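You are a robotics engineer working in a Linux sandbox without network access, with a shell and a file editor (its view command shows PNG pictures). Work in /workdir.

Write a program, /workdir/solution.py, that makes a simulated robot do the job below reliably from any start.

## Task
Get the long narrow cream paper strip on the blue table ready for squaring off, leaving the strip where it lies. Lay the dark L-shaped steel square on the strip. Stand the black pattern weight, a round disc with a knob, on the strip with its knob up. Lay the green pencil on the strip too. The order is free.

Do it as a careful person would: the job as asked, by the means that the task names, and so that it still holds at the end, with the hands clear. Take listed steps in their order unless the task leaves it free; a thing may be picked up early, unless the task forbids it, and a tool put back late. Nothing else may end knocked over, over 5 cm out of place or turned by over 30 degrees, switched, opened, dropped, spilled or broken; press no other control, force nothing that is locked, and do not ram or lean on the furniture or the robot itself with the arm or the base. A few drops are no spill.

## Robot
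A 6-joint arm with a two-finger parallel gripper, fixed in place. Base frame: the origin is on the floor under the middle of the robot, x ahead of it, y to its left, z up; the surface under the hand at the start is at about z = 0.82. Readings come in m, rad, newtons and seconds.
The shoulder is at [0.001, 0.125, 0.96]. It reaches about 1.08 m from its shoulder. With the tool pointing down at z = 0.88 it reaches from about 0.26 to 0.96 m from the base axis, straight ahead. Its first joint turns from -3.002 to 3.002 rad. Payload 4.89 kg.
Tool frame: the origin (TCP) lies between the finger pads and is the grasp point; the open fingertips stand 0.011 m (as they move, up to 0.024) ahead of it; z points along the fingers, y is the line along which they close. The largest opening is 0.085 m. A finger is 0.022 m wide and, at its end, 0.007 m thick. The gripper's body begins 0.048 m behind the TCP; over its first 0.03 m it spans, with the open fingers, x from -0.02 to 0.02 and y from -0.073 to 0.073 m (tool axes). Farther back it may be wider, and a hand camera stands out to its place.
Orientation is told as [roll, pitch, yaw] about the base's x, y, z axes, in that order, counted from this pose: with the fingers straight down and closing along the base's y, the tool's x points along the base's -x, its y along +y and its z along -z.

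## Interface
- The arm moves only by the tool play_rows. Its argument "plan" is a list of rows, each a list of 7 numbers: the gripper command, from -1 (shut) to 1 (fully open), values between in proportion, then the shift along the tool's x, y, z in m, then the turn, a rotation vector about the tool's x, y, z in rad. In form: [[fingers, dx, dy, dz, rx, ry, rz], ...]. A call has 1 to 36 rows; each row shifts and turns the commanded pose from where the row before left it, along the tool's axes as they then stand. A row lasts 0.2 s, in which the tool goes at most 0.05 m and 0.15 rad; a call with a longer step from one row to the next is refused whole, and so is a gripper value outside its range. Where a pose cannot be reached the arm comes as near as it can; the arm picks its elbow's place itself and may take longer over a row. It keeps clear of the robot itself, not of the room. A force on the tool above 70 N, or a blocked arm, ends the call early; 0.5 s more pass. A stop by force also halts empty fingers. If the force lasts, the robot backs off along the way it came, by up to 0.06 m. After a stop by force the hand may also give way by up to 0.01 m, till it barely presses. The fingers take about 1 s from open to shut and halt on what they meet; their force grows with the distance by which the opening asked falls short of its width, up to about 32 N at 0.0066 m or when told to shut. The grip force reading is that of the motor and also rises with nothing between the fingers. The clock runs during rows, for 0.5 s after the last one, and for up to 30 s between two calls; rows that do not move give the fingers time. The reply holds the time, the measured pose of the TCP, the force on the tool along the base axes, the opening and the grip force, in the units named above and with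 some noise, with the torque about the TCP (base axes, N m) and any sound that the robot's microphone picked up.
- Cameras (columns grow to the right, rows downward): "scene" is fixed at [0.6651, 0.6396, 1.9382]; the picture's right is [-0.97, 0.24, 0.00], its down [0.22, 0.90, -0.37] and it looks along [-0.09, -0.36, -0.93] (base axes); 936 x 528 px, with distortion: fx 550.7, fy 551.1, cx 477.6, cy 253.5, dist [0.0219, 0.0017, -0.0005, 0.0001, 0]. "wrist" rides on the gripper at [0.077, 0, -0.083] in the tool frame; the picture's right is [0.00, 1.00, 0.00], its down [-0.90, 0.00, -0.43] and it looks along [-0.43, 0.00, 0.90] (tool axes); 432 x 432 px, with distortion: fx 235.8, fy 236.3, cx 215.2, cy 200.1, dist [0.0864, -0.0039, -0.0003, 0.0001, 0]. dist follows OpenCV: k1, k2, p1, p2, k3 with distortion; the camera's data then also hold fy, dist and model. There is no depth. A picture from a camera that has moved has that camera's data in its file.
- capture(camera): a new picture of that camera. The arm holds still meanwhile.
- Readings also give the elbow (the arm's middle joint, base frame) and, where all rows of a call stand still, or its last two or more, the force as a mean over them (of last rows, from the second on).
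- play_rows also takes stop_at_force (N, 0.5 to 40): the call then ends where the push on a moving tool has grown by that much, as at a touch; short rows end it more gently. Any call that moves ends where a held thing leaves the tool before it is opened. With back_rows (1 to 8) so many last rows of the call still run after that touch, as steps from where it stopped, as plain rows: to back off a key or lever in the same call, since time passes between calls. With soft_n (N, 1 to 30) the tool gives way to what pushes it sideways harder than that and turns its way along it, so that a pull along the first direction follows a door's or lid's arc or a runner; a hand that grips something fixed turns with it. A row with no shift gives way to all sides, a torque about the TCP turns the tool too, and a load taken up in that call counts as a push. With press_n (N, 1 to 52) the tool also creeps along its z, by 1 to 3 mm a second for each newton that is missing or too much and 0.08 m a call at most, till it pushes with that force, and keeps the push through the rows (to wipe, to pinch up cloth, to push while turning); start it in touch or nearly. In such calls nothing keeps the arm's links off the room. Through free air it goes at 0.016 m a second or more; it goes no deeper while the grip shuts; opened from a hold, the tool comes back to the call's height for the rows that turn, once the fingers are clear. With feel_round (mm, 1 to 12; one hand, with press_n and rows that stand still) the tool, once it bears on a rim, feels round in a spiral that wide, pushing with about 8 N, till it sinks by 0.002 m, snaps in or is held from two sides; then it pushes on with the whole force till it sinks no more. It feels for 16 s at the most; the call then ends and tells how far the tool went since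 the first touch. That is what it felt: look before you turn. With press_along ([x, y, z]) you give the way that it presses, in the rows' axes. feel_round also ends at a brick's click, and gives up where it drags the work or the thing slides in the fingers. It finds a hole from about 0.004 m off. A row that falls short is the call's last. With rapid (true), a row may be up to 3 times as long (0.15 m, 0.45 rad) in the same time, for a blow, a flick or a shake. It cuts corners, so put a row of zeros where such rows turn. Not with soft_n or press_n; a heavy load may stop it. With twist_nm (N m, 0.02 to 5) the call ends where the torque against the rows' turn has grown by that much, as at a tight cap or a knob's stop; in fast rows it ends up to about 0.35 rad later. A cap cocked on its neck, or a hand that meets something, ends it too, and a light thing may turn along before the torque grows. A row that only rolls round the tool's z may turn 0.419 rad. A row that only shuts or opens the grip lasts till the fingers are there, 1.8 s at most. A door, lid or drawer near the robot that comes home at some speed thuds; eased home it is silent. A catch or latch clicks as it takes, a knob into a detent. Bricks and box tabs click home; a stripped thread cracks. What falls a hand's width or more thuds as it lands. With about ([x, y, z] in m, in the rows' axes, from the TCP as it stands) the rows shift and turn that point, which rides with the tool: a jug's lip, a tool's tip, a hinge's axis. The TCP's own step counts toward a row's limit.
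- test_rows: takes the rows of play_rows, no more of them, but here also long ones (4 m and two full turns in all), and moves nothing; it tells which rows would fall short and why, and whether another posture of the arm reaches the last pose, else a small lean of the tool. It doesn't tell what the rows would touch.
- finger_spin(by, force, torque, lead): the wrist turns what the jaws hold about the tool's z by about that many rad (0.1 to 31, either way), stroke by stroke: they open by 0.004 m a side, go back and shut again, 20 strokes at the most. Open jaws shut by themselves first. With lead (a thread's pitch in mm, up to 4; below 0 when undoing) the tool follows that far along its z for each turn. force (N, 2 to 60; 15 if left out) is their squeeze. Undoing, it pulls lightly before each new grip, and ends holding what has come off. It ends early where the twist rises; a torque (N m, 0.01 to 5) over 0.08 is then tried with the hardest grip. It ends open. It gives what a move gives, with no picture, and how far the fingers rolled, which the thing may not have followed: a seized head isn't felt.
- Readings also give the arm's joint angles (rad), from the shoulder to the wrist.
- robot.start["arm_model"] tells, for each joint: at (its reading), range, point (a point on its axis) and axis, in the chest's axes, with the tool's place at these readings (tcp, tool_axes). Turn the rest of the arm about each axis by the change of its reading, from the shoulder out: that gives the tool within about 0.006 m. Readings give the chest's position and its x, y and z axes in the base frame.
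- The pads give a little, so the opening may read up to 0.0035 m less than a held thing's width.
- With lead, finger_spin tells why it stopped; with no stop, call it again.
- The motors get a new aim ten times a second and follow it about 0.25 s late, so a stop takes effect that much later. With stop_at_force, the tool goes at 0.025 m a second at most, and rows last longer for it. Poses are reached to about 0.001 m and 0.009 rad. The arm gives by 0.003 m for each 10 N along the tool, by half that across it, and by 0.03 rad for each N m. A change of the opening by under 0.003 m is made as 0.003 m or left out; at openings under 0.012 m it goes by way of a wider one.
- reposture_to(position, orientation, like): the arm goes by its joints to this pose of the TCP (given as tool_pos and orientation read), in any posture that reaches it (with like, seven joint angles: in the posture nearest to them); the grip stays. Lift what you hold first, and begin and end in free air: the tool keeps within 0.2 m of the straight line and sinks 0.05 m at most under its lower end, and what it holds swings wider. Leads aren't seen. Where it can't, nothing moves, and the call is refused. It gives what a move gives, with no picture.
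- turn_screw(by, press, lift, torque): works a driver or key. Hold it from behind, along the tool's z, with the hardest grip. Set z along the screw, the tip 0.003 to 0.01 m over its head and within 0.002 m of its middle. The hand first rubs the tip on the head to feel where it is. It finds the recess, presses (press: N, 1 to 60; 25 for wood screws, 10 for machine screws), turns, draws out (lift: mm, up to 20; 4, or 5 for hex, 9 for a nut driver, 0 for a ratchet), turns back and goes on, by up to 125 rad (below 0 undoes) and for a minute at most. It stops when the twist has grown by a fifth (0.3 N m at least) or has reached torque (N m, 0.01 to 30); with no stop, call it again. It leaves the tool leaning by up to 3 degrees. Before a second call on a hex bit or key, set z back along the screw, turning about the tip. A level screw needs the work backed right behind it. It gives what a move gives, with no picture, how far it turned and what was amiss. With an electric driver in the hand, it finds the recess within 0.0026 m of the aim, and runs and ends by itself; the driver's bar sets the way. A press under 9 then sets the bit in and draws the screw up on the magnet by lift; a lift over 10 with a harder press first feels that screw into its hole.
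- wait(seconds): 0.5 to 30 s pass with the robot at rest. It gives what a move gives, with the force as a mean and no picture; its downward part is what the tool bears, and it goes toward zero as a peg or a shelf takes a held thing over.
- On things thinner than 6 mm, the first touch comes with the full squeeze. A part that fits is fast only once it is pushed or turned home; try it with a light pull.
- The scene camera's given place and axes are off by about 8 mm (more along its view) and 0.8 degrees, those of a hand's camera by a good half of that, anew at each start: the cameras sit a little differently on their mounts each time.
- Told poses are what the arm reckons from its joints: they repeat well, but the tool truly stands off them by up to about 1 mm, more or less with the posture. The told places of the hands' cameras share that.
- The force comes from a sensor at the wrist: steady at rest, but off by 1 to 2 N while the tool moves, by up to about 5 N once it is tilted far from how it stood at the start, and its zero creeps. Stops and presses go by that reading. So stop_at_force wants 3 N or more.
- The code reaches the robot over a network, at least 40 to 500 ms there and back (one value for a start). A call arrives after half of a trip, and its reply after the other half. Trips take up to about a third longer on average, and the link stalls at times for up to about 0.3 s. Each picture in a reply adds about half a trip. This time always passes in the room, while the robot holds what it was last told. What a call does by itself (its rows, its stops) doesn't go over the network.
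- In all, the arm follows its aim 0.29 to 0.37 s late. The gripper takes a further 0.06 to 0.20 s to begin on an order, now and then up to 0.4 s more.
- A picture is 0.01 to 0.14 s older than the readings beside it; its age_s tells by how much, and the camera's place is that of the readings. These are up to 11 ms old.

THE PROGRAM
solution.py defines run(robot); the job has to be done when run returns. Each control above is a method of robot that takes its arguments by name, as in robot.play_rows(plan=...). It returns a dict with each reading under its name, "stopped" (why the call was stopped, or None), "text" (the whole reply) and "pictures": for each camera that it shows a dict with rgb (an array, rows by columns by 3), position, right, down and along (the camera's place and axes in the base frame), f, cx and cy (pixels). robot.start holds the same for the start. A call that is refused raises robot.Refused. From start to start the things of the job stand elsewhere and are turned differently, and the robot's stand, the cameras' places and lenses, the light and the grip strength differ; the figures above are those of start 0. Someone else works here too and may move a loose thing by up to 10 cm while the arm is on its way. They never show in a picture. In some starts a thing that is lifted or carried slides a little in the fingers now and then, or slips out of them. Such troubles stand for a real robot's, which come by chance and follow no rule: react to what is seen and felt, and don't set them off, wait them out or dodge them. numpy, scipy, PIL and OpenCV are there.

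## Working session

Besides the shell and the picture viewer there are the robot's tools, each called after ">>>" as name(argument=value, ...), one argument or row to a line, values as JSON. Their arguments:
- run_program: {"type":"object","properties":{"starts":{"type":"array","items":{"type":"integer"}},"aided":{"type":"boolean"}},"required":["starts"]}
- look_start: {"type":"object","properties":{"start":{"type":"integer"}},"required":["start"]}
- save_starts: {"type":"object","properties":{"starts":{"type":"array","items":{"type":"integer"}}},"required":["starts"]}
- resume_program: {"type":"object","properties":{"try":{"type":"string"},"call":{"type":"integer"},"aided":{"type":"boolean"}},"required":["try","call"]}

Start 0 reads:
time_s: 0.0
tool_pos: [0.3674, 0.2938, 1.1388]
orientation: [0.0, 0.0, 0.0]
wrist_force: [0.0, 0.0, 0.0]
wrist_torque: [0.0, 0.0, 0.0]
finger_gap: 0.0851
grip_force: 0.0
joint angles: [0.442, -0.209, 0.0, 1.768, 1.557, 1.571, 0.442]
elbow: [-0.0231, -0.0309, 1.3761]
chest position: [0.0002, 0.0001, 0.96]
chest axes: [[1.0, 0.0, 0.0], [0.0, 1.0, 0.0], [0.0, 0.0, 1.0]]
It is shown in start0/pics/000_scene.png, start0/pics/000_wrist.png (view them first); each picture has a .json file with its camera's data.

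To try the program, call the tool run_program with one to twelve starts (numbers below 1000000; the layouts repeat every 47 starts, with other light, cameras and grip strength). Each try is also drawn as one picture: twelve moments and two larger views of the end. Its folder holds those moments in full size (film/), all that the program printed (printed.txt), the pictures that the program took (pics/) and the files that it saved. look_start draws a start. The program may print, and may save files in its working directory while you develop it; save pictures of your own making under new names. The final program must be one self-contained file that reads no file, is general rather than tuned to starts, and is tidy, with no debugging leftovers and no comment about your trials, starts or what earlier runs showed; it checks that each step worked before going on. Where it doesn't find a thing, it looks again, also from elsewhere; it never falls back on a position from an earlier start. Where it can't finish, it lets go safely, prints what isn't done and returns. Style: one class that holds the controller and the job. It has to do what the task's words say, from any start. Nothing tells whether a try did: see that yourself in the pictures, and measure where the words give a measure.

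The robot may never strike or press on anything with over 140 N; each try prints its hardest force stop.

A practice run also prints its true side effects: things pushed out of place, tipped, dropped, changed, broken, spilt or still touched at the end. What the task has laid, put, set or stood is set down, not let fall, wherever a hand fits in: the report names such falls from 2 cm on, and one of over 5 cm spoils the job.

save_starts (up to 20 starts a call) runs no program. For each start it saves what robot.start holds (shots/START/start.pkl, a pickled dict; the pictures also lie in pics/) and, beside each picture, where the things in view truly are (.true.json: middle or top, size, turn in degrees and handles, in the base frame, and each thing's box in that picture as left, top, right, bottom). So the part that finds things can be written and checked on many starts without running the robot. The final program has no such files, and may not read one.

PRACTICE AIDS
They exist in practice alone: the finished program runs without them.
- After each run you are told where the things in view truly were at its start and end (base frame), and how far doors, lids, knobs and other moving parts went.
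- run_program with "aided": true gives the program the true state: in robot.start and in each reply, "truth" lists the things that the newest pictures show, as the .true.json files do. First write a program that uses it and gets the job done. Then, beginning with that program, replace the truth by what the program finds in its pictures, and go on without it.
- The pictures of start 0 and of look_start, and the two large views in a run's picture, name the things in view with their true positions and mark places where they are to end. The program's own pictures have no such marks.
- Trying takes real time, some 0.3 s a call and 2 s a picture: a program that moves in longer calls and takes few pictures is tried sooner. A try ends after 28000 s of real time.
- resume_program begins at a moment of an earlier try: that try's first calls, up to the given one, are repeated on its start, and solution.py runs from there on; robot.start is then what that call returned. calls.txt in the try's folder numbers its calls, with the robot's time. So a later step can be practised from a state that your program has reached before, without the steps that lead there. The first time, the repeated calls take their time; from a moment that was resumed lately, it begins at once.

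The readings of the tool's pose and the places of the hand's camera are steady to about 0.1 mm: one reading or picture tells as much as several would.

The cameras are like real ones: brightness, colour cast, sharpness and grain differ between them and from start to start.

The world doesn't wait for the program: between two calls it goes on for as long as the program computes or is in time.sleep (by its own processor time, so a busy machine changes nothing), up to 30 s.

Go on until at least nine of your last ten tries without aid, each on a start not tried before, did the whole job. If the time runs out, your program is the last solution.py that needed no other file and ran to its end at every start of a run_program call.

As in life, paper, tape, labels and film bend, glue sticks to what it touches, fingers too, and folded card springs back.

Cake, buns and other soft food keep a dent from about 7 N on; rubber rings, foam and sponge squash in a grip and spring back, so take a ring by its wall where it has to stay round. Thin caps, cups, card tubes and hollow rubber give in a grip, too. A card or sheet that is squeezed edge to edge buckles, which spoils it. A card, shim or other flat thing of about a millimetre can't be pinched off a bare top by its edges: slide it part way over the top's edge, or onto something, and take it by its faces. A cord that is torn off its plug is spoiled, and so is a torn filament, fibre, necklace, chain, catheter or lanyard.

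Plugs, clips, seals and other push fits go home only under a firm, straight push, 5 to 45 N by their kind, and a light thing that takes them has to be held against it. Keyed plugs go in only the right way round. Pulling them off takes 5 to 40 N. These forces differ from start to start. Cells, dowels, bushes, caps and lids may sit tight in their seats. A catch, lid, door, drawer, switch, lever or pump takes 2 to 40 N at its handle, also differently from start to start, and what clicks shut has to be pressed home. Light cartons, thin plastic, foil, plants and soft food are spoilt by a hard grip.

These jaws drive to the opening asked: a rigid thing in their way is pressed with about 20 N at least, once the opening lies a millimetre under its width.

```bash
cd /workdir; ls -laR . | head -50; cat start0/pics/*.json; nproc; python3 -c "import cv2, scipy, numpy; print(cv2.__version__, scipy.__version__, numpy.__version__)"; pip list 2>/dev/null
```

```text
.:
total 16
drwxr-xr-x  4 agent agent 4096 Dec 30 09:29 .
drwxr-xr-x 22 root  root  4096 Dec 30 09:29 ..
drwxr-xr-x  2 agent agent 4096 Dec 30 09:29 pics
drwxr-xr-x  3 agent agent 4096 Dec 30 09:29 start0

./pics:
total 8
drwxr-xr-x 2 agent agent 4096 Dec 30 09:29 .
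drwxr-xr-x 4 agent agent 4096 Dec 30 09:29 ..

./start0:
total 12
drwxr-xr-x 3 agent agent 4096 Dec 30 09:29 .
drwxr-xr-x 4 agent agent 4096 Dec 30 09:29 ..
drwxr-xr-x 2 agent agent 4096 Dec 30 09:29 pics

./start0/pics:
total 960
drwxr-xr-x 2 agent agent   4096 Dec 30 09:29 .
drwxr-xr-x 3 agent agent   4096 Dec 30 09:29 ..
-rw-r--r-- 1 agent agent    276 Jan  1  1970 000_scene.json
-rw-r--r-- 1 agent agent 708861 Jan  1  1970 000_scene.png
-rw-r--r-- 1 agent agent    271 Jan  1  1970 000_wrist.json
-rw-r--r-- 1 agent agent 250151 Jan  1  1970 000_wrist.png
{"position": [0.6651, 0.6396, 1.9382], "right": [-0.9705, 0.2412, 0.0], "down": [0.2238, 0.9005, -0.3728], "along": [-0.0899, -0.3618, -0.9279], "f": 550.7, "cx": 477.6, "cy": 253.5, "fy": 551.1, "dist": [0.0219, 0.0017, -0.0005, 0.0001, 0], "model": "radial", "age_s": 0.115}{"position": [0.2909, 0.2937, 1.2213], "right": [-0.0022, 1.0, 0.0], "down": [0.9026, 0.0019, 0.4304], "along": [0.4304, 0.0009, -0.9026], "f": 235.8, "cx": 215.2, "cy": 200.1, "fy": 236.3, "dist": [0.0864, -0.0039, -0.0003, 0.0001, 0], "model": "radial", "age_s": 0.118}2
4.12.0 1.16.1 2.3.5
```

View /workdir/start0/pics/000_scene.png

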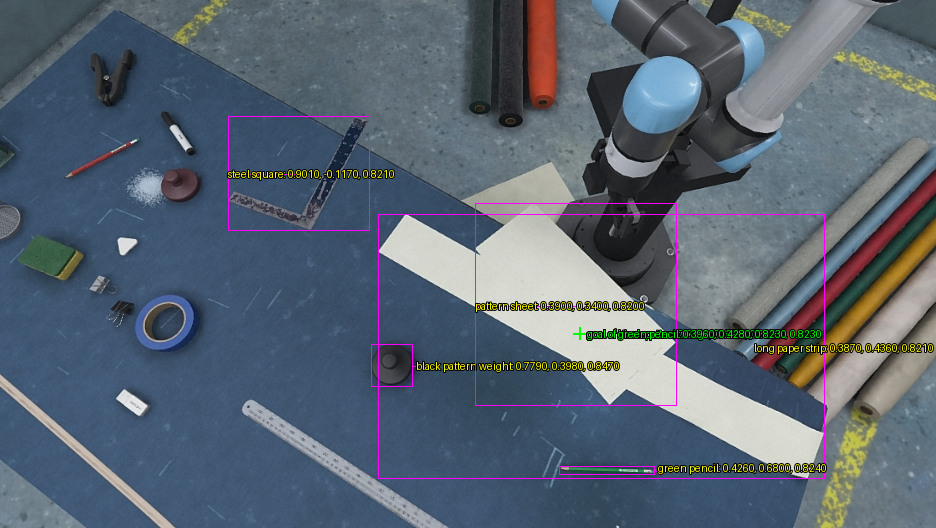

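View /workdir/start0/pics/000_wrist.png

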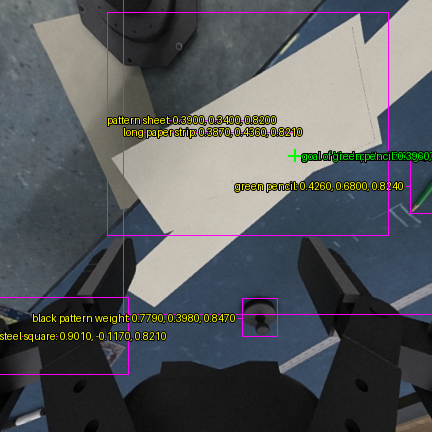

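>>> save_starts(
  starts=[0,1,2,3,4,5,6,7,8,9,10,11,12,13,14,15,16,17,18,19],
)

```text
shots/0: start.pkl, pics/000_scene.true.json, pics/000_wrist.true.json
shots/1: start.pkl, pics/000_scene.true.json, pics/000_wrist.true.json
shots/2: start.pkl, pics/000_scene.true.json, pics/000_wrist.true.json
shots/3: start.pkl, pics/000_scene.true.json, pics/000_wrist.true.json
shots/4: start.pkl, pics/000_scene.true.json, pics/000_wrist.true.json
shots/5: start.pkl, pics/000_scene.true.json, pics/000_wrist.true.json
shots/6: start.pkl, pics/000_scene.true.json, pics/000_wrist.true.json
shots/7: start.pkl, pics/000_scene.true.json, pics/000_wrist.true.json
shots/8: start.pkl, pics/000_scene.true.json, pics/000_wrist.true.json
shots/9: start.pkl, pics/000_scene.true.json, pics/000_wrist.true.json
shots/10: start.pkl, pics/000_scene.true.json, pics/000_wrist.true.json
shots/11: start.pkl, pics/000_scene.true.json, pics/000_wrist.true.json
shots/12: start.pkl, pics/000_scene.true.json, pics/000_wrist.true.json
shots/13: start.pkl, pics/000_scene.true.json, pics/000_wrist.true.json
shots/14: start.pkl, pics/000_scene.true.json, pics/000_wrist.true.json
shots/15: start.pkl, pics/000_scene.true.json, pics/000_wrist.true.json
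shots/16: start.pkl, pics/000_scene.true.json, pics/000_wrist.true.json
shots/17: start.pkl, pics/000_scene.true.json, pics/000_wrist.true.json
shots/18: start.pkl, pics/000_scene.true.json, pics/000_wrist.true.json
shots/19: start.pkl, pics/000_scene.true.json, pics/000_wrist.true.json
```

```bash
cd /workdir; ls -R shots | head -30; ls pics | head; cat shots/0/*.true.json pics/*0*true.json 2>/dev/null | head -100
```

```text
shots:
0
1
10
11
12
13
14
15
16
17
18
19
2
3
4
5
6
7
8
9

shots/0:
pics
start.pkl

shots/0/pics:
000_scene.json
000_scene.png
000_scene.true.json
```

```bash
cd /workdir; cat shots/0/pics/000_scene.true.json; echo; cat shots/0/pics/000_wrist.true.json; echo; python3 -c "
import pickle
d=pickle.load(open('shots/0/start.pkl','rb'))
for k,v in d.items():
    if k=='pictures':
        for c,p in v.items(): print(c,{a:(b if a!='rgb' else b.shape) for a,b in p.items()})
    else: print(k,v)
"
```

```text
{"time_s": 0.0, "things": [{"name": "steel square", "centre": [0.901, -0.117, 0.821], "size": [0.305, 0.203, 0.002], "yaw": -124.0, "tilt": 0, "foot_top_z": [0.82, 0.822], "box": [228, 116, 369, 230]}, {"name": "long paper strip", "centre": [0.387, 0.436, 0.821], "corners": [[0.766, 0.15, 0.82], [0.078, 0.775, 0.837], [0.013, 0.711, 0.836], [0.691, 0.074, 0.82]], "top_z": 0.837, "own_corners": [[0.013, 0.711, 0.836], [0.691, 0.074, 0.82], [0.766, 0.15, 0.82], [0.109, 0.755, 0.821]], "lies_open": 1.0, "box": [378, 214, 824, 478]}, {"name": "black pattern weight", "centre": [0.779, 0.398, 0.847], "size": [0.08, 0.08, 0.054], "yaw": -58.0, "tilt": 0, "foot_top_z": [0.82, 0.874], "box": [371, 344, 412, 386]}, {"name": "green pencil", "centre": [0.426, 0.68, 0.824], "size": [0.176, 0.008, 0.007], "yaw": -15.0, "tilt": 0, "foot_top_z": [0.82, 0.827], "box":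 [559, 466, 654, 474]}, {"name": "pattern sheet", "centre": [0.39, 0.34, 0.82], "corners": [[0.381, 0.571, 0.82], [0.212, 0.485, 0.82], [0.406, 0.112, 0.816], [0.561, 0.191, 0.82]], "top_z": 0.821, "own_corners": [[0.212, 0.485, 0.82], [0.406, 0.112, 0.816], [0.561, 0.191, 0.82], [0.381, 0.571, 0.82]], "lies_open": 1.0, "box": [475, 203, 676, 405]}]}
{"time_s": 0.0, "things": [{"name": "steel square", "centre": [0.901, -0.117, 0.821], "size": [0.305, 0.203, 0.002], "yaw": -124.0, "tilt": 0, "foot_top_z": [0.82, 0.822], "box": [-14, 297, 128, 374]}, {"name": "long paper strip", "centre": [0.387, 0.436, 0.821], "corners": [[0.766, 0.15, 0.82], [0.078, 0.775, 0.837], [0.013, 0.711, 0.836], [0.691, 0.074, 0.82]], "top_z": 0.837, "own_corners": [[0.013, 0.711, 0.836], [0.691, 0.074, 0.82], [0.766, 0.15, 0.82], [0.109, 0.755, 0.821]], "lies_open": 1.0, "box": [123, -49, 464, 314]}, {"name": "black pattern weight", "centre": [0.779, 0.398, 0.847], "size": [0.08, 0.08, 0.054], "yaw": -58.0, "tilt": 0, "foot_top_z": [0.82, 0.874], "box": [242, 298, 277, 336]}, {"name": "green pencil", "centre": [0.426, 0.68, 0.824], "size": [0.176, 0.008, 0.007], "yaw": -15.0, "tilt": 0, "foot_top_z": [0.82, 0.827], "box": [410, 158, 450, 213]}, {"name": "pattern sheet", "centre": [0.39, 0.34, 0.82], "corners": [[0.381, 0.571, 0.82], [0.212, 0.485, 0.82], [0.406, 0.112, 0.816], [0.561, 0.191, 0.82]], "top_z": 0.821, "own_corners": [[0.212, 0.485, 0.82], [0.406, 0.112, 0.816], [0.561, 0.191, 0.82], [0.381, 0.571, 0.82]], "lies_open": 1.0, "box": [107, 12, 388, 235]}]}
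stopped None
text time_s: 0.0
tool_pos: [0.3674, 0.2938, 1.1388]
orientation: [0.0, 0.0, 0.0]
wrist_force: [0.0, 0.0, 0.0]
wrist_torque: [0.0, 0.0, 0.0]
finger_gap: 0.0851
grip_force: 0.0
joint angles: [0.442, -0.209, 0.0, 1.768, 1.557, 1.571, 0.442]
elbow: [-0.0231, -0.0309, 1.3761]
chest position: [0.0002, 0.0001, 0.96]
chest axes: [[1.0, 0.0, 0.0], [0.0, 1.0, 0.0], [0.0, 0.0, 1.0]]
time_s 0.0
tool_pos [0.3674, 0.2938, 1.1388]
orientation [0.0, 0.0, 0.0]
wrist_force [0.0, 0.0, 0.0]
wrist_torque [0.0, 0.0, 0.0]
finger_gap 0.0851
grip_force 0.0
joint angles [0.442, -0.209, 0.0, 1.768, 1.557, 1.571, 0.442]
elbow [-0.0231, -0.0309, 1.3761]
chest position [0.0002, 0.0001, 0.96]
chest axes [[1.0, 0.0, 0.0], [0.0, 1.0, 0.0], [0.0, 0.0, 1.0]]
scene {'position': array([0.6651, 0.6396, 1.9382]), 'right': array([-0.9705,  0.2412,  0.    ]), 'down': array([ 0.2238,  0.9005, -0.3728]), 'along': array([-0.0899, -0.3618, -0.9279]), 'f': 550.7, 'cx': 477.6, 'cy': 253.5, 'fy': 551.1, 'dist': array([ 0.0219,  0.0017, -0.0005,  0.0001,  0.    ]), 'model': 'radial', 'age_s': 0.115, 'rgb': (528, 936, 3)}
wrist {'position': array([0.2909, 0.2937, 1.2213]), 'right': array([-0.0022,  1.    ,  0.    ]), 'down': array([0.9026, 0.0019, 0.4304]), 'along': array([ 4.304e-01,  9.000e-04, -9.026e-01]), 'f': 235.8, 'cx': 215.2, 'cy': 200.1, 'fy': 236.3, 'dist': array([ 0.0864, -0.0039, -0.0003,  0.0001,  0.    ]), 'model': 'radial', 'age_s': 0.118, 'rgb': (432, 432, 3)}
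arm_model {'at': [0.44192, -0.20961, 0.0, 1.76732, 1.55771, 1.57062, 0.44157], 'range': [[-2.96706, 2.96706], [-1.65806, 1.95477], [0.0, 0.0], [0.03491, 2.86234], [-1.15192, 4.76475], [-2.96706, 2.96706], [-3.05433, 3.05433]], 'point': [[0.06, 0.0, 0.0], [0.001, 0.1247, 0.0], [0.001, 0.1247, 0.0], [-0.0229, -0.0315, 0.4157], [0.3314, 0.1361, 0.4208], [0.2771, 0.2509, 0.4208], [0.3674, 0.2937, 0.3208]], 'axis': [[0.0, 0.0, 1.0], [-0.4276, 0.904, 0.0], [0.0, 0.0, 0.0], [-0.4276, 0.904, 0.0], [0.4276, -0.904, 0.0], [-0.904, -0.4276, 0.0001], [-0.0002, 0.0001, -1.0]], 'slides': [False, False, False, False, False, False, False], 'tcp': [0.3674, 0.2937, 0.1787], 'tool_axes': [[-1.0, -0.0003, 0.0002], [-0.0003, 1.0, 0.0001], [-0.0002, 0.0001, -1.0]]}
```

>>> save_starts(
  starts=[20,21,22,23,24,25,26,27,28,29,30,31,32,33,34,35,36,37,38,39],
)

```text
shots/20: start.pkl, pics/000_scene.true.json, pics/000_wrist.true.json
shots/21: start.pkl, pics/000_scene.true.json, pics/000_wrist.true.json
shots/22: start.pkl, pics/000_scene.true.json, pics/000_wrist.true.json
shots/23: start.pkl, pics/000_scene.true.json, pics/000_wrist.true.json
shots/24: start.pkl, pics/000_scene.true.json, pics/000_wrist.true.json
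shots/25: start.pkl, pics/000_scene.true.json, pics/000_wrist.true.json
shots/26: start.pkl, pics/000_scene.true.json, pics/000_wrist.true.json
shots/27: start.pkl, pics/000_scene.true.json, pics/000_wrist.true.json
shots/28: start.pkl, pics/000_scene.true.json, pics/000_wrist.true.json
shots/29: start.pkl, pics/000_scene.true.json, pics/000_wrist.true.json
shots/30: start.pkl, pics/000_scene.true.json, pics/000_wrist.true.json
shots/31: start.pkl, pics/000_scene.true.json, pics/000_wrist.true.json
shots/32: start.pkl, pics/000_scene.true.json, pics/000_wrist.true.json
shots/33: start.pkl, pics/000_scene.true.json, pics/000_wrist.true.json
shots/34: start.pkl, pics/000_scene.true.json, pics/000_wrist.true.json
shots/35: start.pkl, pics/000_scene.true.json, pics/000_wrist.true.json
shots/36: start.pkl, pics/000_scene.true.json, pics/000_wrist.true.json
shots/37: start.pkl, pics/000_scene.true.json, pics/000_wrist.true.json
shots/38: start.pkl, pics/000_scene.true.json, pics/000_wrist.true.json
shots/39: start.pkl, pics/000_scene.true.json, pics/000_wrist.true.json
```

>>> save_starts(
  starts=[40,41,42,43,44,45,46,47,48,49,50,51,52,53,54,55,56,57,58,59],
)

```text
shots/40: start.pkl, pics/000_scene.true.json, pics/000_wrist.true.json
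shots/41: start.pkl, pics/000_scene.true.json, pics/000_wrist.true.json
shots/42: start.pkl, pics/000_scene.true.json, pics/000_wrist.true.json
shots/43: start.pkl, pics/000_scene.true.json, pics/000_wrist.true.json
shots/44: start.pkl, pics/000_scene.true.json, pics/000_wrist.true.json
shots/45: start.pkl, pics/000_scene.true.json, pics/000_wrist.true.json
shots/46: start.pkl, pics/000_scene.true.json, pics/000_wrist.true.json
shots/47: start.pkl, pics/000_scene.true.json, pics/000_wrist.true.json
shots/48: start.pkl, pics/000_scene.true.json, pics/000_wrist.true.json
shots/49: start.pkl, pics/000_scene.true.json, pics/000_wrist.true.json
shots/50: start.pkl, pics/000_scene.true.json, pics/000_wrist.true.json
shots/51: start.pkl, pics/000_scene.true.json, pics/000_wrist.true.json
shots/52: start.pkl, pics/000_scene.true.json, pics/000_wrist.true.json
shots/53: start.pkl, pics/000_scene.true.json, pics/000_wrist.true.json
shots/54: start.pkl, pics/000_scene.true.json, pics/000_wrist.true.json
shots/55: start.pkl, pics/000_scene.true.json, pics/000_wrist.true.json
shots/56: start.pkl, pics/000_scene.true.json, pics/000_wrist.true.json
shots/57: start.pkl, pics/000_scene.true.json, pics/000_wrist.true.json
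shots/58: start.pkl, pics/000_scene.true.json, pics/000_wrist.true.json
shots/59: start.pkl, pics/000_scene.true.json, pics/000_wrist.true.json
```

```bash
cd /workdir; mkdir -p dev; cat > dev/mont.py <<'E'
import pickle, numpy as np, cv2, sys, json
def load(s): return pickle.load(open(f'/workdir/shots/{s}/start.pkl','rb'))
def truth(s):
    t={}
    for c in ('wrist','scene'):
        for x in json.load(open(f'/workdir/shots/{s}/pics/000_{c}.true.json'))['things']: t[x['name']]=x
    return t
if __name__=='__main__':
    for k in range(0,48,6):
        ims=[]
        for s in range(k,k+6):
            im=load(s)['pictures']['scene']['rgb'][:,:,::-1].copy()
            im=cv2.resize(im,(936,528))
            cv2.putText(im,str(s),(10,30),0,1,(0,255,255),2); ims.append(im)
        cv2.imwrite(f'/workdir/dev/m{k}.png',np.vstack([np.hstack(ims[i:i+2]) for i in (0,2,4)]))
    for s in range(60):
        d=load(s);t=truth(s)
        print(s,d['tool_pos'],d['orientation'],d['chest position'],d['pictures']['scene']['position'],d['pictures']['scene']['rgb'].shape,d['pictures']['scene']['f'])
        for n,x in t.items(): print('    ',n,x['centre'],x.get('size'),x.get('yaw'),x.get('foot_top_z'),x.get('top_z'))
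E
python3 dev/mont.py | head -150
```

```text
0 [0.3674, 0.2938, 1.1388] [0.0, 0.0, 0.0] [0.0002, 0.0001, 0.96] [0.6651 0.6396 1.9382] (528, 936, 3) 550.7
     steel square [0.901, -0.117, 0.821] [0.305, 0.203, 0.002] -124.0 [0.82, 0.822] None
     long paper strip [0.387, 0.436, 0.821] None None None 0.837
     black pattern weight [0.779, 0.398, 0.847] [0.08, 0.08, 0.054] -58.0 [0.82, 0.874] None
     green pencil [0.426, 0.68, 0.824] [0.176, 0.008, 0.007] -15.0 [0.82, 0.827] None
     pattern sheet [0.39, 0.34, 0.82] None None None 0.821
1 [0.555, -0.0762, 1.0939] [0.0, 0.0, 0.0] [0.0001, -0.0002, 0.96] [0.5028 0.0252 1.9703] (528, 936, 3) 730.9
     steel square [0.962, -0.023, 0.821] [0.305, 0.203, 0.002] 5.0 [0.82, 0.822] None
     long paper strip [0.387, 0.365, 0.821] None None None 0.837
     black pattern weight [0.824, 0.327, 0.847] [0.08, 0.08, 0.054] 168.0 [0.82, 0.874] None
     green pencil [0.678, 0.476, 0.824] [0.176, 0.008, 0.007] -155.0 [0.82, 0.827] None
2 [0.295, 0.476, 1.1331] [0.0, 0.002, -0.002] [0.0, -0.0001, 0.9601] [0.8171 0.5159 1.9231] (528, 936, 3) 696.6
     steel square [0.955, 0.036, 0.821] [0.305, 0.203, 0.002] 39.0 [0.82, 0.822] None
     long paper strip [0.422, 0.4, 0.821] None None None 0.837
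     black pattern weight [0.78, 0.455, 0.847] [0.08, 0.08, 0.054] 111.0 [0.82, 0.874] None
     green pencil [0.482, 0.589, 0.824] [0.176, 0.008, 0.007] 165.0 [0.82, 0.827] None
     pattern sheet [0.425, 0.304, 0.82] None None None 0.821
3 [0.5946, -0.0419, 1.0913] [0.0, 0.0, 0.002] [-0.0001, 0.0001, 0.9601] [1.1793 0.3103 1.8768] (528, 936, 3) 432.6
     steel square [1.021, 0.04, 0.821] [0.305, 0.203, 0.002] -139.0 [0.82, 0.822] None
     long paper strip [0.493, 0.4, 0.821] None None None 0.837
     black pattern weight [0.773, 0.637, 0.847] [0.08, 0.08, 0.054] -11.0 [0.82, 0.874] None
     green pencil [0.822, 0.51, 0.824] [0.176, 0.008, 0.007] 45.0 [0.82, 0.827] None
4 [0.1514, 0.5594, 1.0643] [0.0, 0.0, 0.0] [0.0001, -0.0002, 0.96] [0.9556 0.2743 1.9752] (528, 936, 3) 509.6
     steel square [0.889, -0.11, 0.821] [0.305, 0.203, 0.002] -142.0 [0.82, 0.822] None
     long paper strip [0.422, 0.4, 0.821] None None None 0.837
     black pattern weight [0.794, 0.499, 0.847] [0.08, 0.08, 0.054] 36.0 [0.82, 0.874] None
     green pencil [0.434, 0.649, 0.824] [0.176, 0.008, 0.007] -147.0 [0.82, 0.827] None
     pattern sheet [0.425, 0.304, 0.82] None None None 0.821
5 [0.5606, 0.0081, 1.0964] [0.0, 0.0, 0.0] [0.0, 0.0001, 0.96] [0.8617 0.189  1.9322] (528, 936, 3) 466.2
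     steel square [0.834, 0.015, 0.821] [0.305, 0.203, 0.002] -132.0 [0.82, 0.822] None
     long paper strip [0.422, 0.471, 0.821] None None None 0.837
     black pattern weight [0.608, 0.655, 0.847] [0.08, 0.08, 0.054] -35.0 [0.82, 0.874] None
     green pencil [0.471, 0.748, 0.824] [0.176, 0.008, 0.007] -143.0 [0.82, 0.827] None
6 [0.4594, 0.3381, 1.0665] [0.0, 0.0, 0.0] [0.0001, 0.0, 0.96] [0.5405 0.3797 1.9672] (528, 936, 3) 467.0
     steel square [1.037, 0.112, 0.821] [0.305, 0.203, 0.002] -47.0 [0.82, 0.822] None
     long paper strip [0.387, 0.436, 0.821] None None None 0.837
     black pattern weight [0.846, 0.506, 0.847] [0.08, 0.08, 0.054] 132.0 [0.82, 0.874] None
     green pencil [0.64, 0.508, 0.824] [0.176, 0.008, 0.007] 150.0 [0.82, 0.827] None
     pattern sheet [0.39, 0.34, 0.82] None None None 0.821
7 [0.2765, 0.5609, 1.0934] [0.0, 0.0, 0.0] [0.0002, -0.0002, 0.96] [0.863  0.3694 1.9828] (528, 936, 3) 705.4
     steel square [0.928, -0.073, 0.821] [0.305, 0.203, 0.002] -59.0 [0.82, 0.822] None
     long paper strip [0.422, 0.4, 0.821] None None None 0.837
     black pattern weight [0.815, 0.33, 0.847] [0.08, 0.08, 0.054] -60.0 [0.82, 0.874] None
     green pencil [0.47, 0.52, 0.824] [0.176, 0.008, 0.007] -42.0 [0.82, 0.827] None
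     pattern sheet [0.425, 0.304, 0.82] None None None 0.821
     pink marking chalk [0.495, 0.851, 0.823] [0.042, 0.039, 0.007] -45.0 [0.82, 0.827] None
8 [0.1006, 0.6092, 1.0516] [0.0, 0.0, 0.0] [0.0002, -0.0002, 0.96] [0.5508 0.3656 2.0122] (528, 936, 3) 596.1
     steel square [0.925, 0.303, 0.821] [0.305, 0.203, 0.002] 51.0 [0.82, 0.822] None
     long paper strip [0.422, 0.471, 0.821] None None None 0.837
     black pattern weight [0.774, 0.636, 0.847] [0.08, 0.08, 0.054] -103.0 [0.82, 0.874] None
     green pencil [0.607, 0.547, 0.824] [0.176, 0.008, 0.007] -119.0 [0.82, 0.827] None
9 [0.5681, 0.1655, 1.1343] [0.0, 0.0, 0.0] [-0.0001, 0.0, 0.9598] [0.996  0.4773 1.9102] (528, 936, 3) 668.7
     steel square [1.048, 0.002, 0.821] [0.305, 0.203, 0.002] -155.0 [0.82, 0.822] None
     long paper strip [0.458, 0.365, 0.821] None None None 0.837
     black pattern weight [0.777, 0.531, 0.847] [0.08, 0.08, 0.054] 73.0 [0.82, 0.874] None
     green pencil [0.658, 0.441, 0.824] [0.176, 0.008, 0.007] 99.0 [0.82, 0.827] None
     pattern sheet [0.461, 0.269, 0.82] None None None 0.821
10 [0.1857, 0.4066, 1.1556] [0.0, -0.002, 0.0] [-0.0, 0.0, 0.9601] [ 0.8586 -0.0113  2.0599] (528, 936, 3) 394.5
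     steel square [1.052, -0.065, 0.821] [0.305, 0.203, 0.002] -120.0 [0.82, 0.822] None
     long paper strip [0.422, 0.329, 0.821] None None None 0.837
     black pattern weight [0.696, 0.291, 0.847] [0.08, 0.08, 0.054] 58.0 [0.82, 0.874] None
     green pencil [0.48, 0.631, 0.824] [0.176, 0.008, 0.007] -22.0 [0.82, 0.827] None
     pattern sheet [0.425, 0.233, 0.82] None None None 0.821
11 [0.5245, 0.1981, 1.0789] [-0.002, 0.0, 0.002] [0.0001, 0.0, 0.96] [0.712  0.3903 2.003 ] (528, 936, 3) 701.5
     steel square [0.951, -0.037, 0.821] [0.305, 0.203, 0.002] -121.0 [0.82, 0.822] None
     long paper strip [0.422, 0.4, 0.821] None None None 0.837
     black pattern weight [0.848, 0.448, 0.847] [0.08, 0.08, 0.054] -55.0 [0.82, 0.874] None
     green pencil [0.469, 0.692, 0.824] [0.176, 0.008, 0.007] -137.0 [0.82, 0.827] None
     pattern sheet [0.425, 0.304, 0.82] None None None 0.821
12 [0.3404, 0.3285, 1.1295] [0.0, 0.001, -0.002] [-0.0001, 0.0001, 0.96] [0.8992 0.0705 1.9802] (528, 936, 3) 443.7
     steel square [1.075, 0.013, 0.821] [0.305, 0.203, 0.002] -136.0 [0.82, 0.822] None
     long paper strip [0.422, 0.4, 0.821] None None None 0.837
     black pattern weight [0.561, 0.496, 0.847] [0.08, 0.08, 0.054] -31.0 [0.82, 0.874] None
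     green pencil [0.624, 0.685, 0.824] [0.176, 0.008, 0.007] 83.0 [0.82, 0.827] None
     pattern sheet [0.425, 0.304, 0.82] None None None 0.821
13 [0.3857, 0.2403, 1.099] [0.0, 0.0, 0.0] [0.0002, 0.0, 0.9601] [0.6569 0.3837 1.9675] (528, 936, 3) 504.9
     steel square [0.797, -0.162, 0.821] [0.305, 0.203, 0.002] -175.0 [0.82, 0.822] None
     long paper strip [0.422, 0.4, 0.821] None None None 0.837
     black pattern weight [0.786, 0.472, 0.847] [0.08, 0.08, 0.054] -58.0 [0.82, 0.874] None
     green pencil [0.629, 0.628, 0.824] [0.176, 0.008, 0.007] -70.0 [0.82, 0.827] None
     pattern sheet [0.425, 0.304, 0.82] None None None 0.821
14 [0.2082, 0.5167, 1.1425] [0.0, 0.0, 0.0] [0.0002, 0.0, 0.9598] [0.7001 0.4172 2.0234] (528, 936, 3) 728.8
     steel square [0.976, 0.012, 0.821] [0.305, 0.203, 0.002] -120.0 [0.82, 0.822] None
     long paper strip [0.458, 0.365, 0.821] None None None 0.837
     black pattern weight [0.788, 0.317, 0.847] [0.08, 0.08, 0.054] -90.0 [0.82, 0.874] None
     green pencil [0.47, 0.659, 0.824] [0.176, 0.008, 0.007] -54.0 [0.82, 0.827] None
15 [0.5372, -0.143, 1.1131] [0.0, 0.0, 0.0] [0.0001, -0.0001, 0.96] [0.6134 0.3215 2.0481] (528, 936, 3) 664.7
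     steel square [0.937, -0.053, 0.821] [0.305, 0.203, 0.002] -49.0 [0.82, 0.822] None
     long paper strip [0.458, 0.365, 0.821] None None None 0.837
     black pattern weight [0.785, 0.261, 0.847] [0.08, 0.08, 0.054] -5.0 [0.82, 0.874] None
     green pencil [0.525, 0.705, 0.824] [0.176, 0.008, 0.007] -35.0 [0.82, 0.827] None
16 [0.4426, 0.2205, 1.0644] [0.0, 0.0, 0.002] [0.0002, 0.0001, 0.9601] [0.9376 0.2616 1.9633] (528, 936, 3) 429.5
     steel square [0.985, 0.113, 0.821] [0.305, 0.203, 0.002] -47.0 [0.82, 0.822] None
     long paper strip [0.387, 0.436, 0.821] None None None 0.837
     black pattern weight [0.909, 0.46, 0.847] [0.08, 0.08, 0.054] -134.0 [0.82, 0.874] None
     green pencil [0.715, 0.528, 0.824] [0.176, 0.008, 0.007] -153.0 [0.82, 0.827] None
     pattern sheet [0.39, 0.34, 0.82] None None None 0.821
17 [0.5267, 0.2517, 1.0815] [0.0, 0.0, 0.0] [0.0002, 0.0, 0.9601] [0.8799 0.497  2.2759] (528, 936, 3) 730.9
     steel square [0.937, 0.024, 0.821] [0.305, 0.203, 0.002] 34.0 [0.82, 0.822] None
     long paper strip [0.422, 0.4, 0.821] None None None 0.837
     black pattern weight [0.793, 0.424, 0.847] [0.08, 0.08, 0.054] 76.0 [0.82, 0.874] None
     green pencil [0.487, 0.566, 0.824] [0.176, 0.008, 0.007] -31.0 [0.82, 0.827] None
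     pattern sheet [0.425, 0.304, 0.82] None None None 0.821
18 [0.4188, 0.1755, 1.1439] [0.0, -0.002, 0.001] [-0.0, -0.0001, 0.96] [0.3796 0.2068 1.9315] (528, 936, 3) 578.5
     steel square [0.776, 0.302, 0.821] [0.305, 0.203, 0.002] 123.0 [0.82, 0.822] None
     long paper strip [0.352, 0.4, 0.821] None None None 0.837
     black pattern weight [0.526, 0.52, 0.847] [0.08, 0.08, 0.054] -165.0 [0.82, 0.874] None
     green pencil [0.446, 0.726, 0.824] [0.176, 0.008, 0.007] 9.0 [0.82, 0.827] None
     pattern sheet [0.355, 0.304, 0.82] None None None 0.821
19 [0.364, 0.2669, 1.1279] [0.0, 0.0, 0.0] [-0.0001, 0.0, 0.9599] [0.9848 0.1911 1.9777] (528, 936, 3) 409.7
     steel square [0.944, -0.003, 0.821] [0.305, 0.203, 0.002] -169.0 [0.82, 0.822] None
     long paper strip [0.387, 0.365, 0.821] None None None 0.837
     black pattern weight [0.7, 0.552, 0.847] [0.08, 0.08, 0.054] 41.0 [0.82, 0.874] None
     green pencil [0.466, 0.665, 0.824] [0.176, 0.008, 0.007] 26.0 [0.82, 0.827] None
     pattern sheet [0.39, 0.269, 0.82] None None None 0.821
20 [0.5595, 0.1933, 1.0924] [0.0, -0.002, 0.0] [0.0002, -0.0001, 0.96] [1.034  0.4194 1.9172] (528, 936, 3) 557.6
     steel square [0.98, 0.036, 0.821] [0.305, 0.203, 0.002] 52.0 [0.82, 0.822] None
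     long paper strip [0.493, 0.4, 0.821] None None None 0.837
     black pattern weight [0.852, 0.409, 0.847] [0.08, 0.08, 0.054] 19.0 [0.82, 0.874] None
     green pencil [0.522, 0.677, 0.824] [0.176, 0.008, 0.007] 102.0 [0.82, 0.827] None
     pattern sheet [0.496, 0.304, 0.82] None None None 0.821
21 [0.4391, 0.3958, 1.0887] [-0.001, 0.002, 0.0] [0.0001, -0.0001, 0.9601] [1.1737 0.1549 1.9398] (528, 936, 3) 400.4
     steel square [1.042, -0.027, 0.821] [0.305, 0.203, 0.002] -8.0 [0.82, 0.822] None
     long paper strip [0.458, 0.365, 0.821] None None None 0.837
     black pattern weight [0.75, 0.549, 0.847] [0.08, 0.08, 0.054] 19.0 [0.82, 0.874] None
     green pencil [0.643, 0.661, 0.824] [0.176, 0.008, 0.007] -9.0 [0.82, 0.827] None
     pattern sheet [0.461, 0.269, 0.82] None None None 0.821
22 [0.6205, 0.0478, 1.122] [0.0, 0.0, 0.0] [-0.0, 0.0, 0.96] [1.0812 0.3496 1.9899] (528, 936, 3) 412.9
     steel square [1.039, 0.038, 0.821] [0.305, 0.203, 0.002] -20.0 [0.82, 0.822] None
     long paper strip [0.458, 0.436, 0.821] None None None 0.837
     black pattern weight [0.804, 0.301, 0.847] [0.08, 0.08, 0.054] -69.0 [0.82, 0.874] None
     green pencil [0.536, 0.734, 0.824] [0.176, 0.008, 0.007] 1.0 [0.82, 0.827] None
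23 [0.4803, 0.2598, 1.1246] [0.0, -0.001, 0.002] [-0.0, 0.0001, 0.96] [1.055  0.3827 1.9459] (528, 936, 3) 651.5
     steel square [1.119, 0.049, 0.821] [0.305, 0.203, 0.002] -36.0 [0.82, 0.822] None
     long paper strip [0.493, 0.4, 0.821] None None None 0.837
     black pattern weight [0.834, 0.303, 0.847] [0.08, 0.08, 0.054] 111.0 [0.82, 0.874] None
     green pencil [0.666, 0.509, 0.824] [0.176, 0.008, 0.007] -179.0 [0.82, 0.827] None
     pattern sheet [0.496, 0.304, 0.82] None None None 0.821
24 [0.5564, 0.0656, 1.0597] [0.0, 0.0, 0.002] [-0.0001, 0.0001, 0.96] [0.645  0.0532 1.9737] (528, 936, 3) 518.6
     steel square [0.923, -0.063, 0.821] [0.305, 0.203, 0.002] -66.0 [0.82, 0.822] None
     long paper strip [0.458, 0.436, 0.821] None None None 0.837
     black pattern weight [0.767, 0.389, 0.847] [0.08, 0.08, 0.054] -52.0 [0.82, 0.874] None
     green pencil [0.887, 0.543, 0.824] [0.176, 0.008, 0.007] -66.0 [0.82, 0.827] None
     pattern sheet [0.461, 0.34, 0.82] None None None 0.821
25 [0.2895, 0.4121, 1.1113] [0.0, 0.0, 0.0] [-0.0001, -0.0, 0.96] [ 0.7218 -0.0455  1.9812] (528, 936, 3) 439.4
     steel square [0.91, -0.183, 0.821] [0.305, 0.203, 0.002] -159.0 [0.82, 0.822] None
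     long paper strip [0.387, 0.365, 0.821] None None None 0.837
     black pattern weight [0.718, 0.385, 0.847] [0.08, 0.08, 0.054] 133.0 [0.82, 0.874] None
     green pencil [0.539, 0.431, 0.824] [0.176, 0.008, 0.007] 134.0 [0.82, 0.827] None
     pattern sheet [0.39, 0.269, 0.82] None None None 0.821Traceback (most recent call last):
  File "/workdir/dev/mont.py", line 19, in <module>
    for n,x in t.items(): print('    ',n,x['centre'],x.get('size'),x.get('yaw'),x.get('foot_top_z'),x.get('top_z'))
                          ~~~~~^^^^^^^^^^^^^^^^^^^^^^^^^^^^^^^^^^^^^^^^^^^^^^^^^^^^^^^^^^^^^^^^^^^^^^^^^^^^^^^^^^^^
BrokenPipeError: [Errno 32] Broken pipe
```

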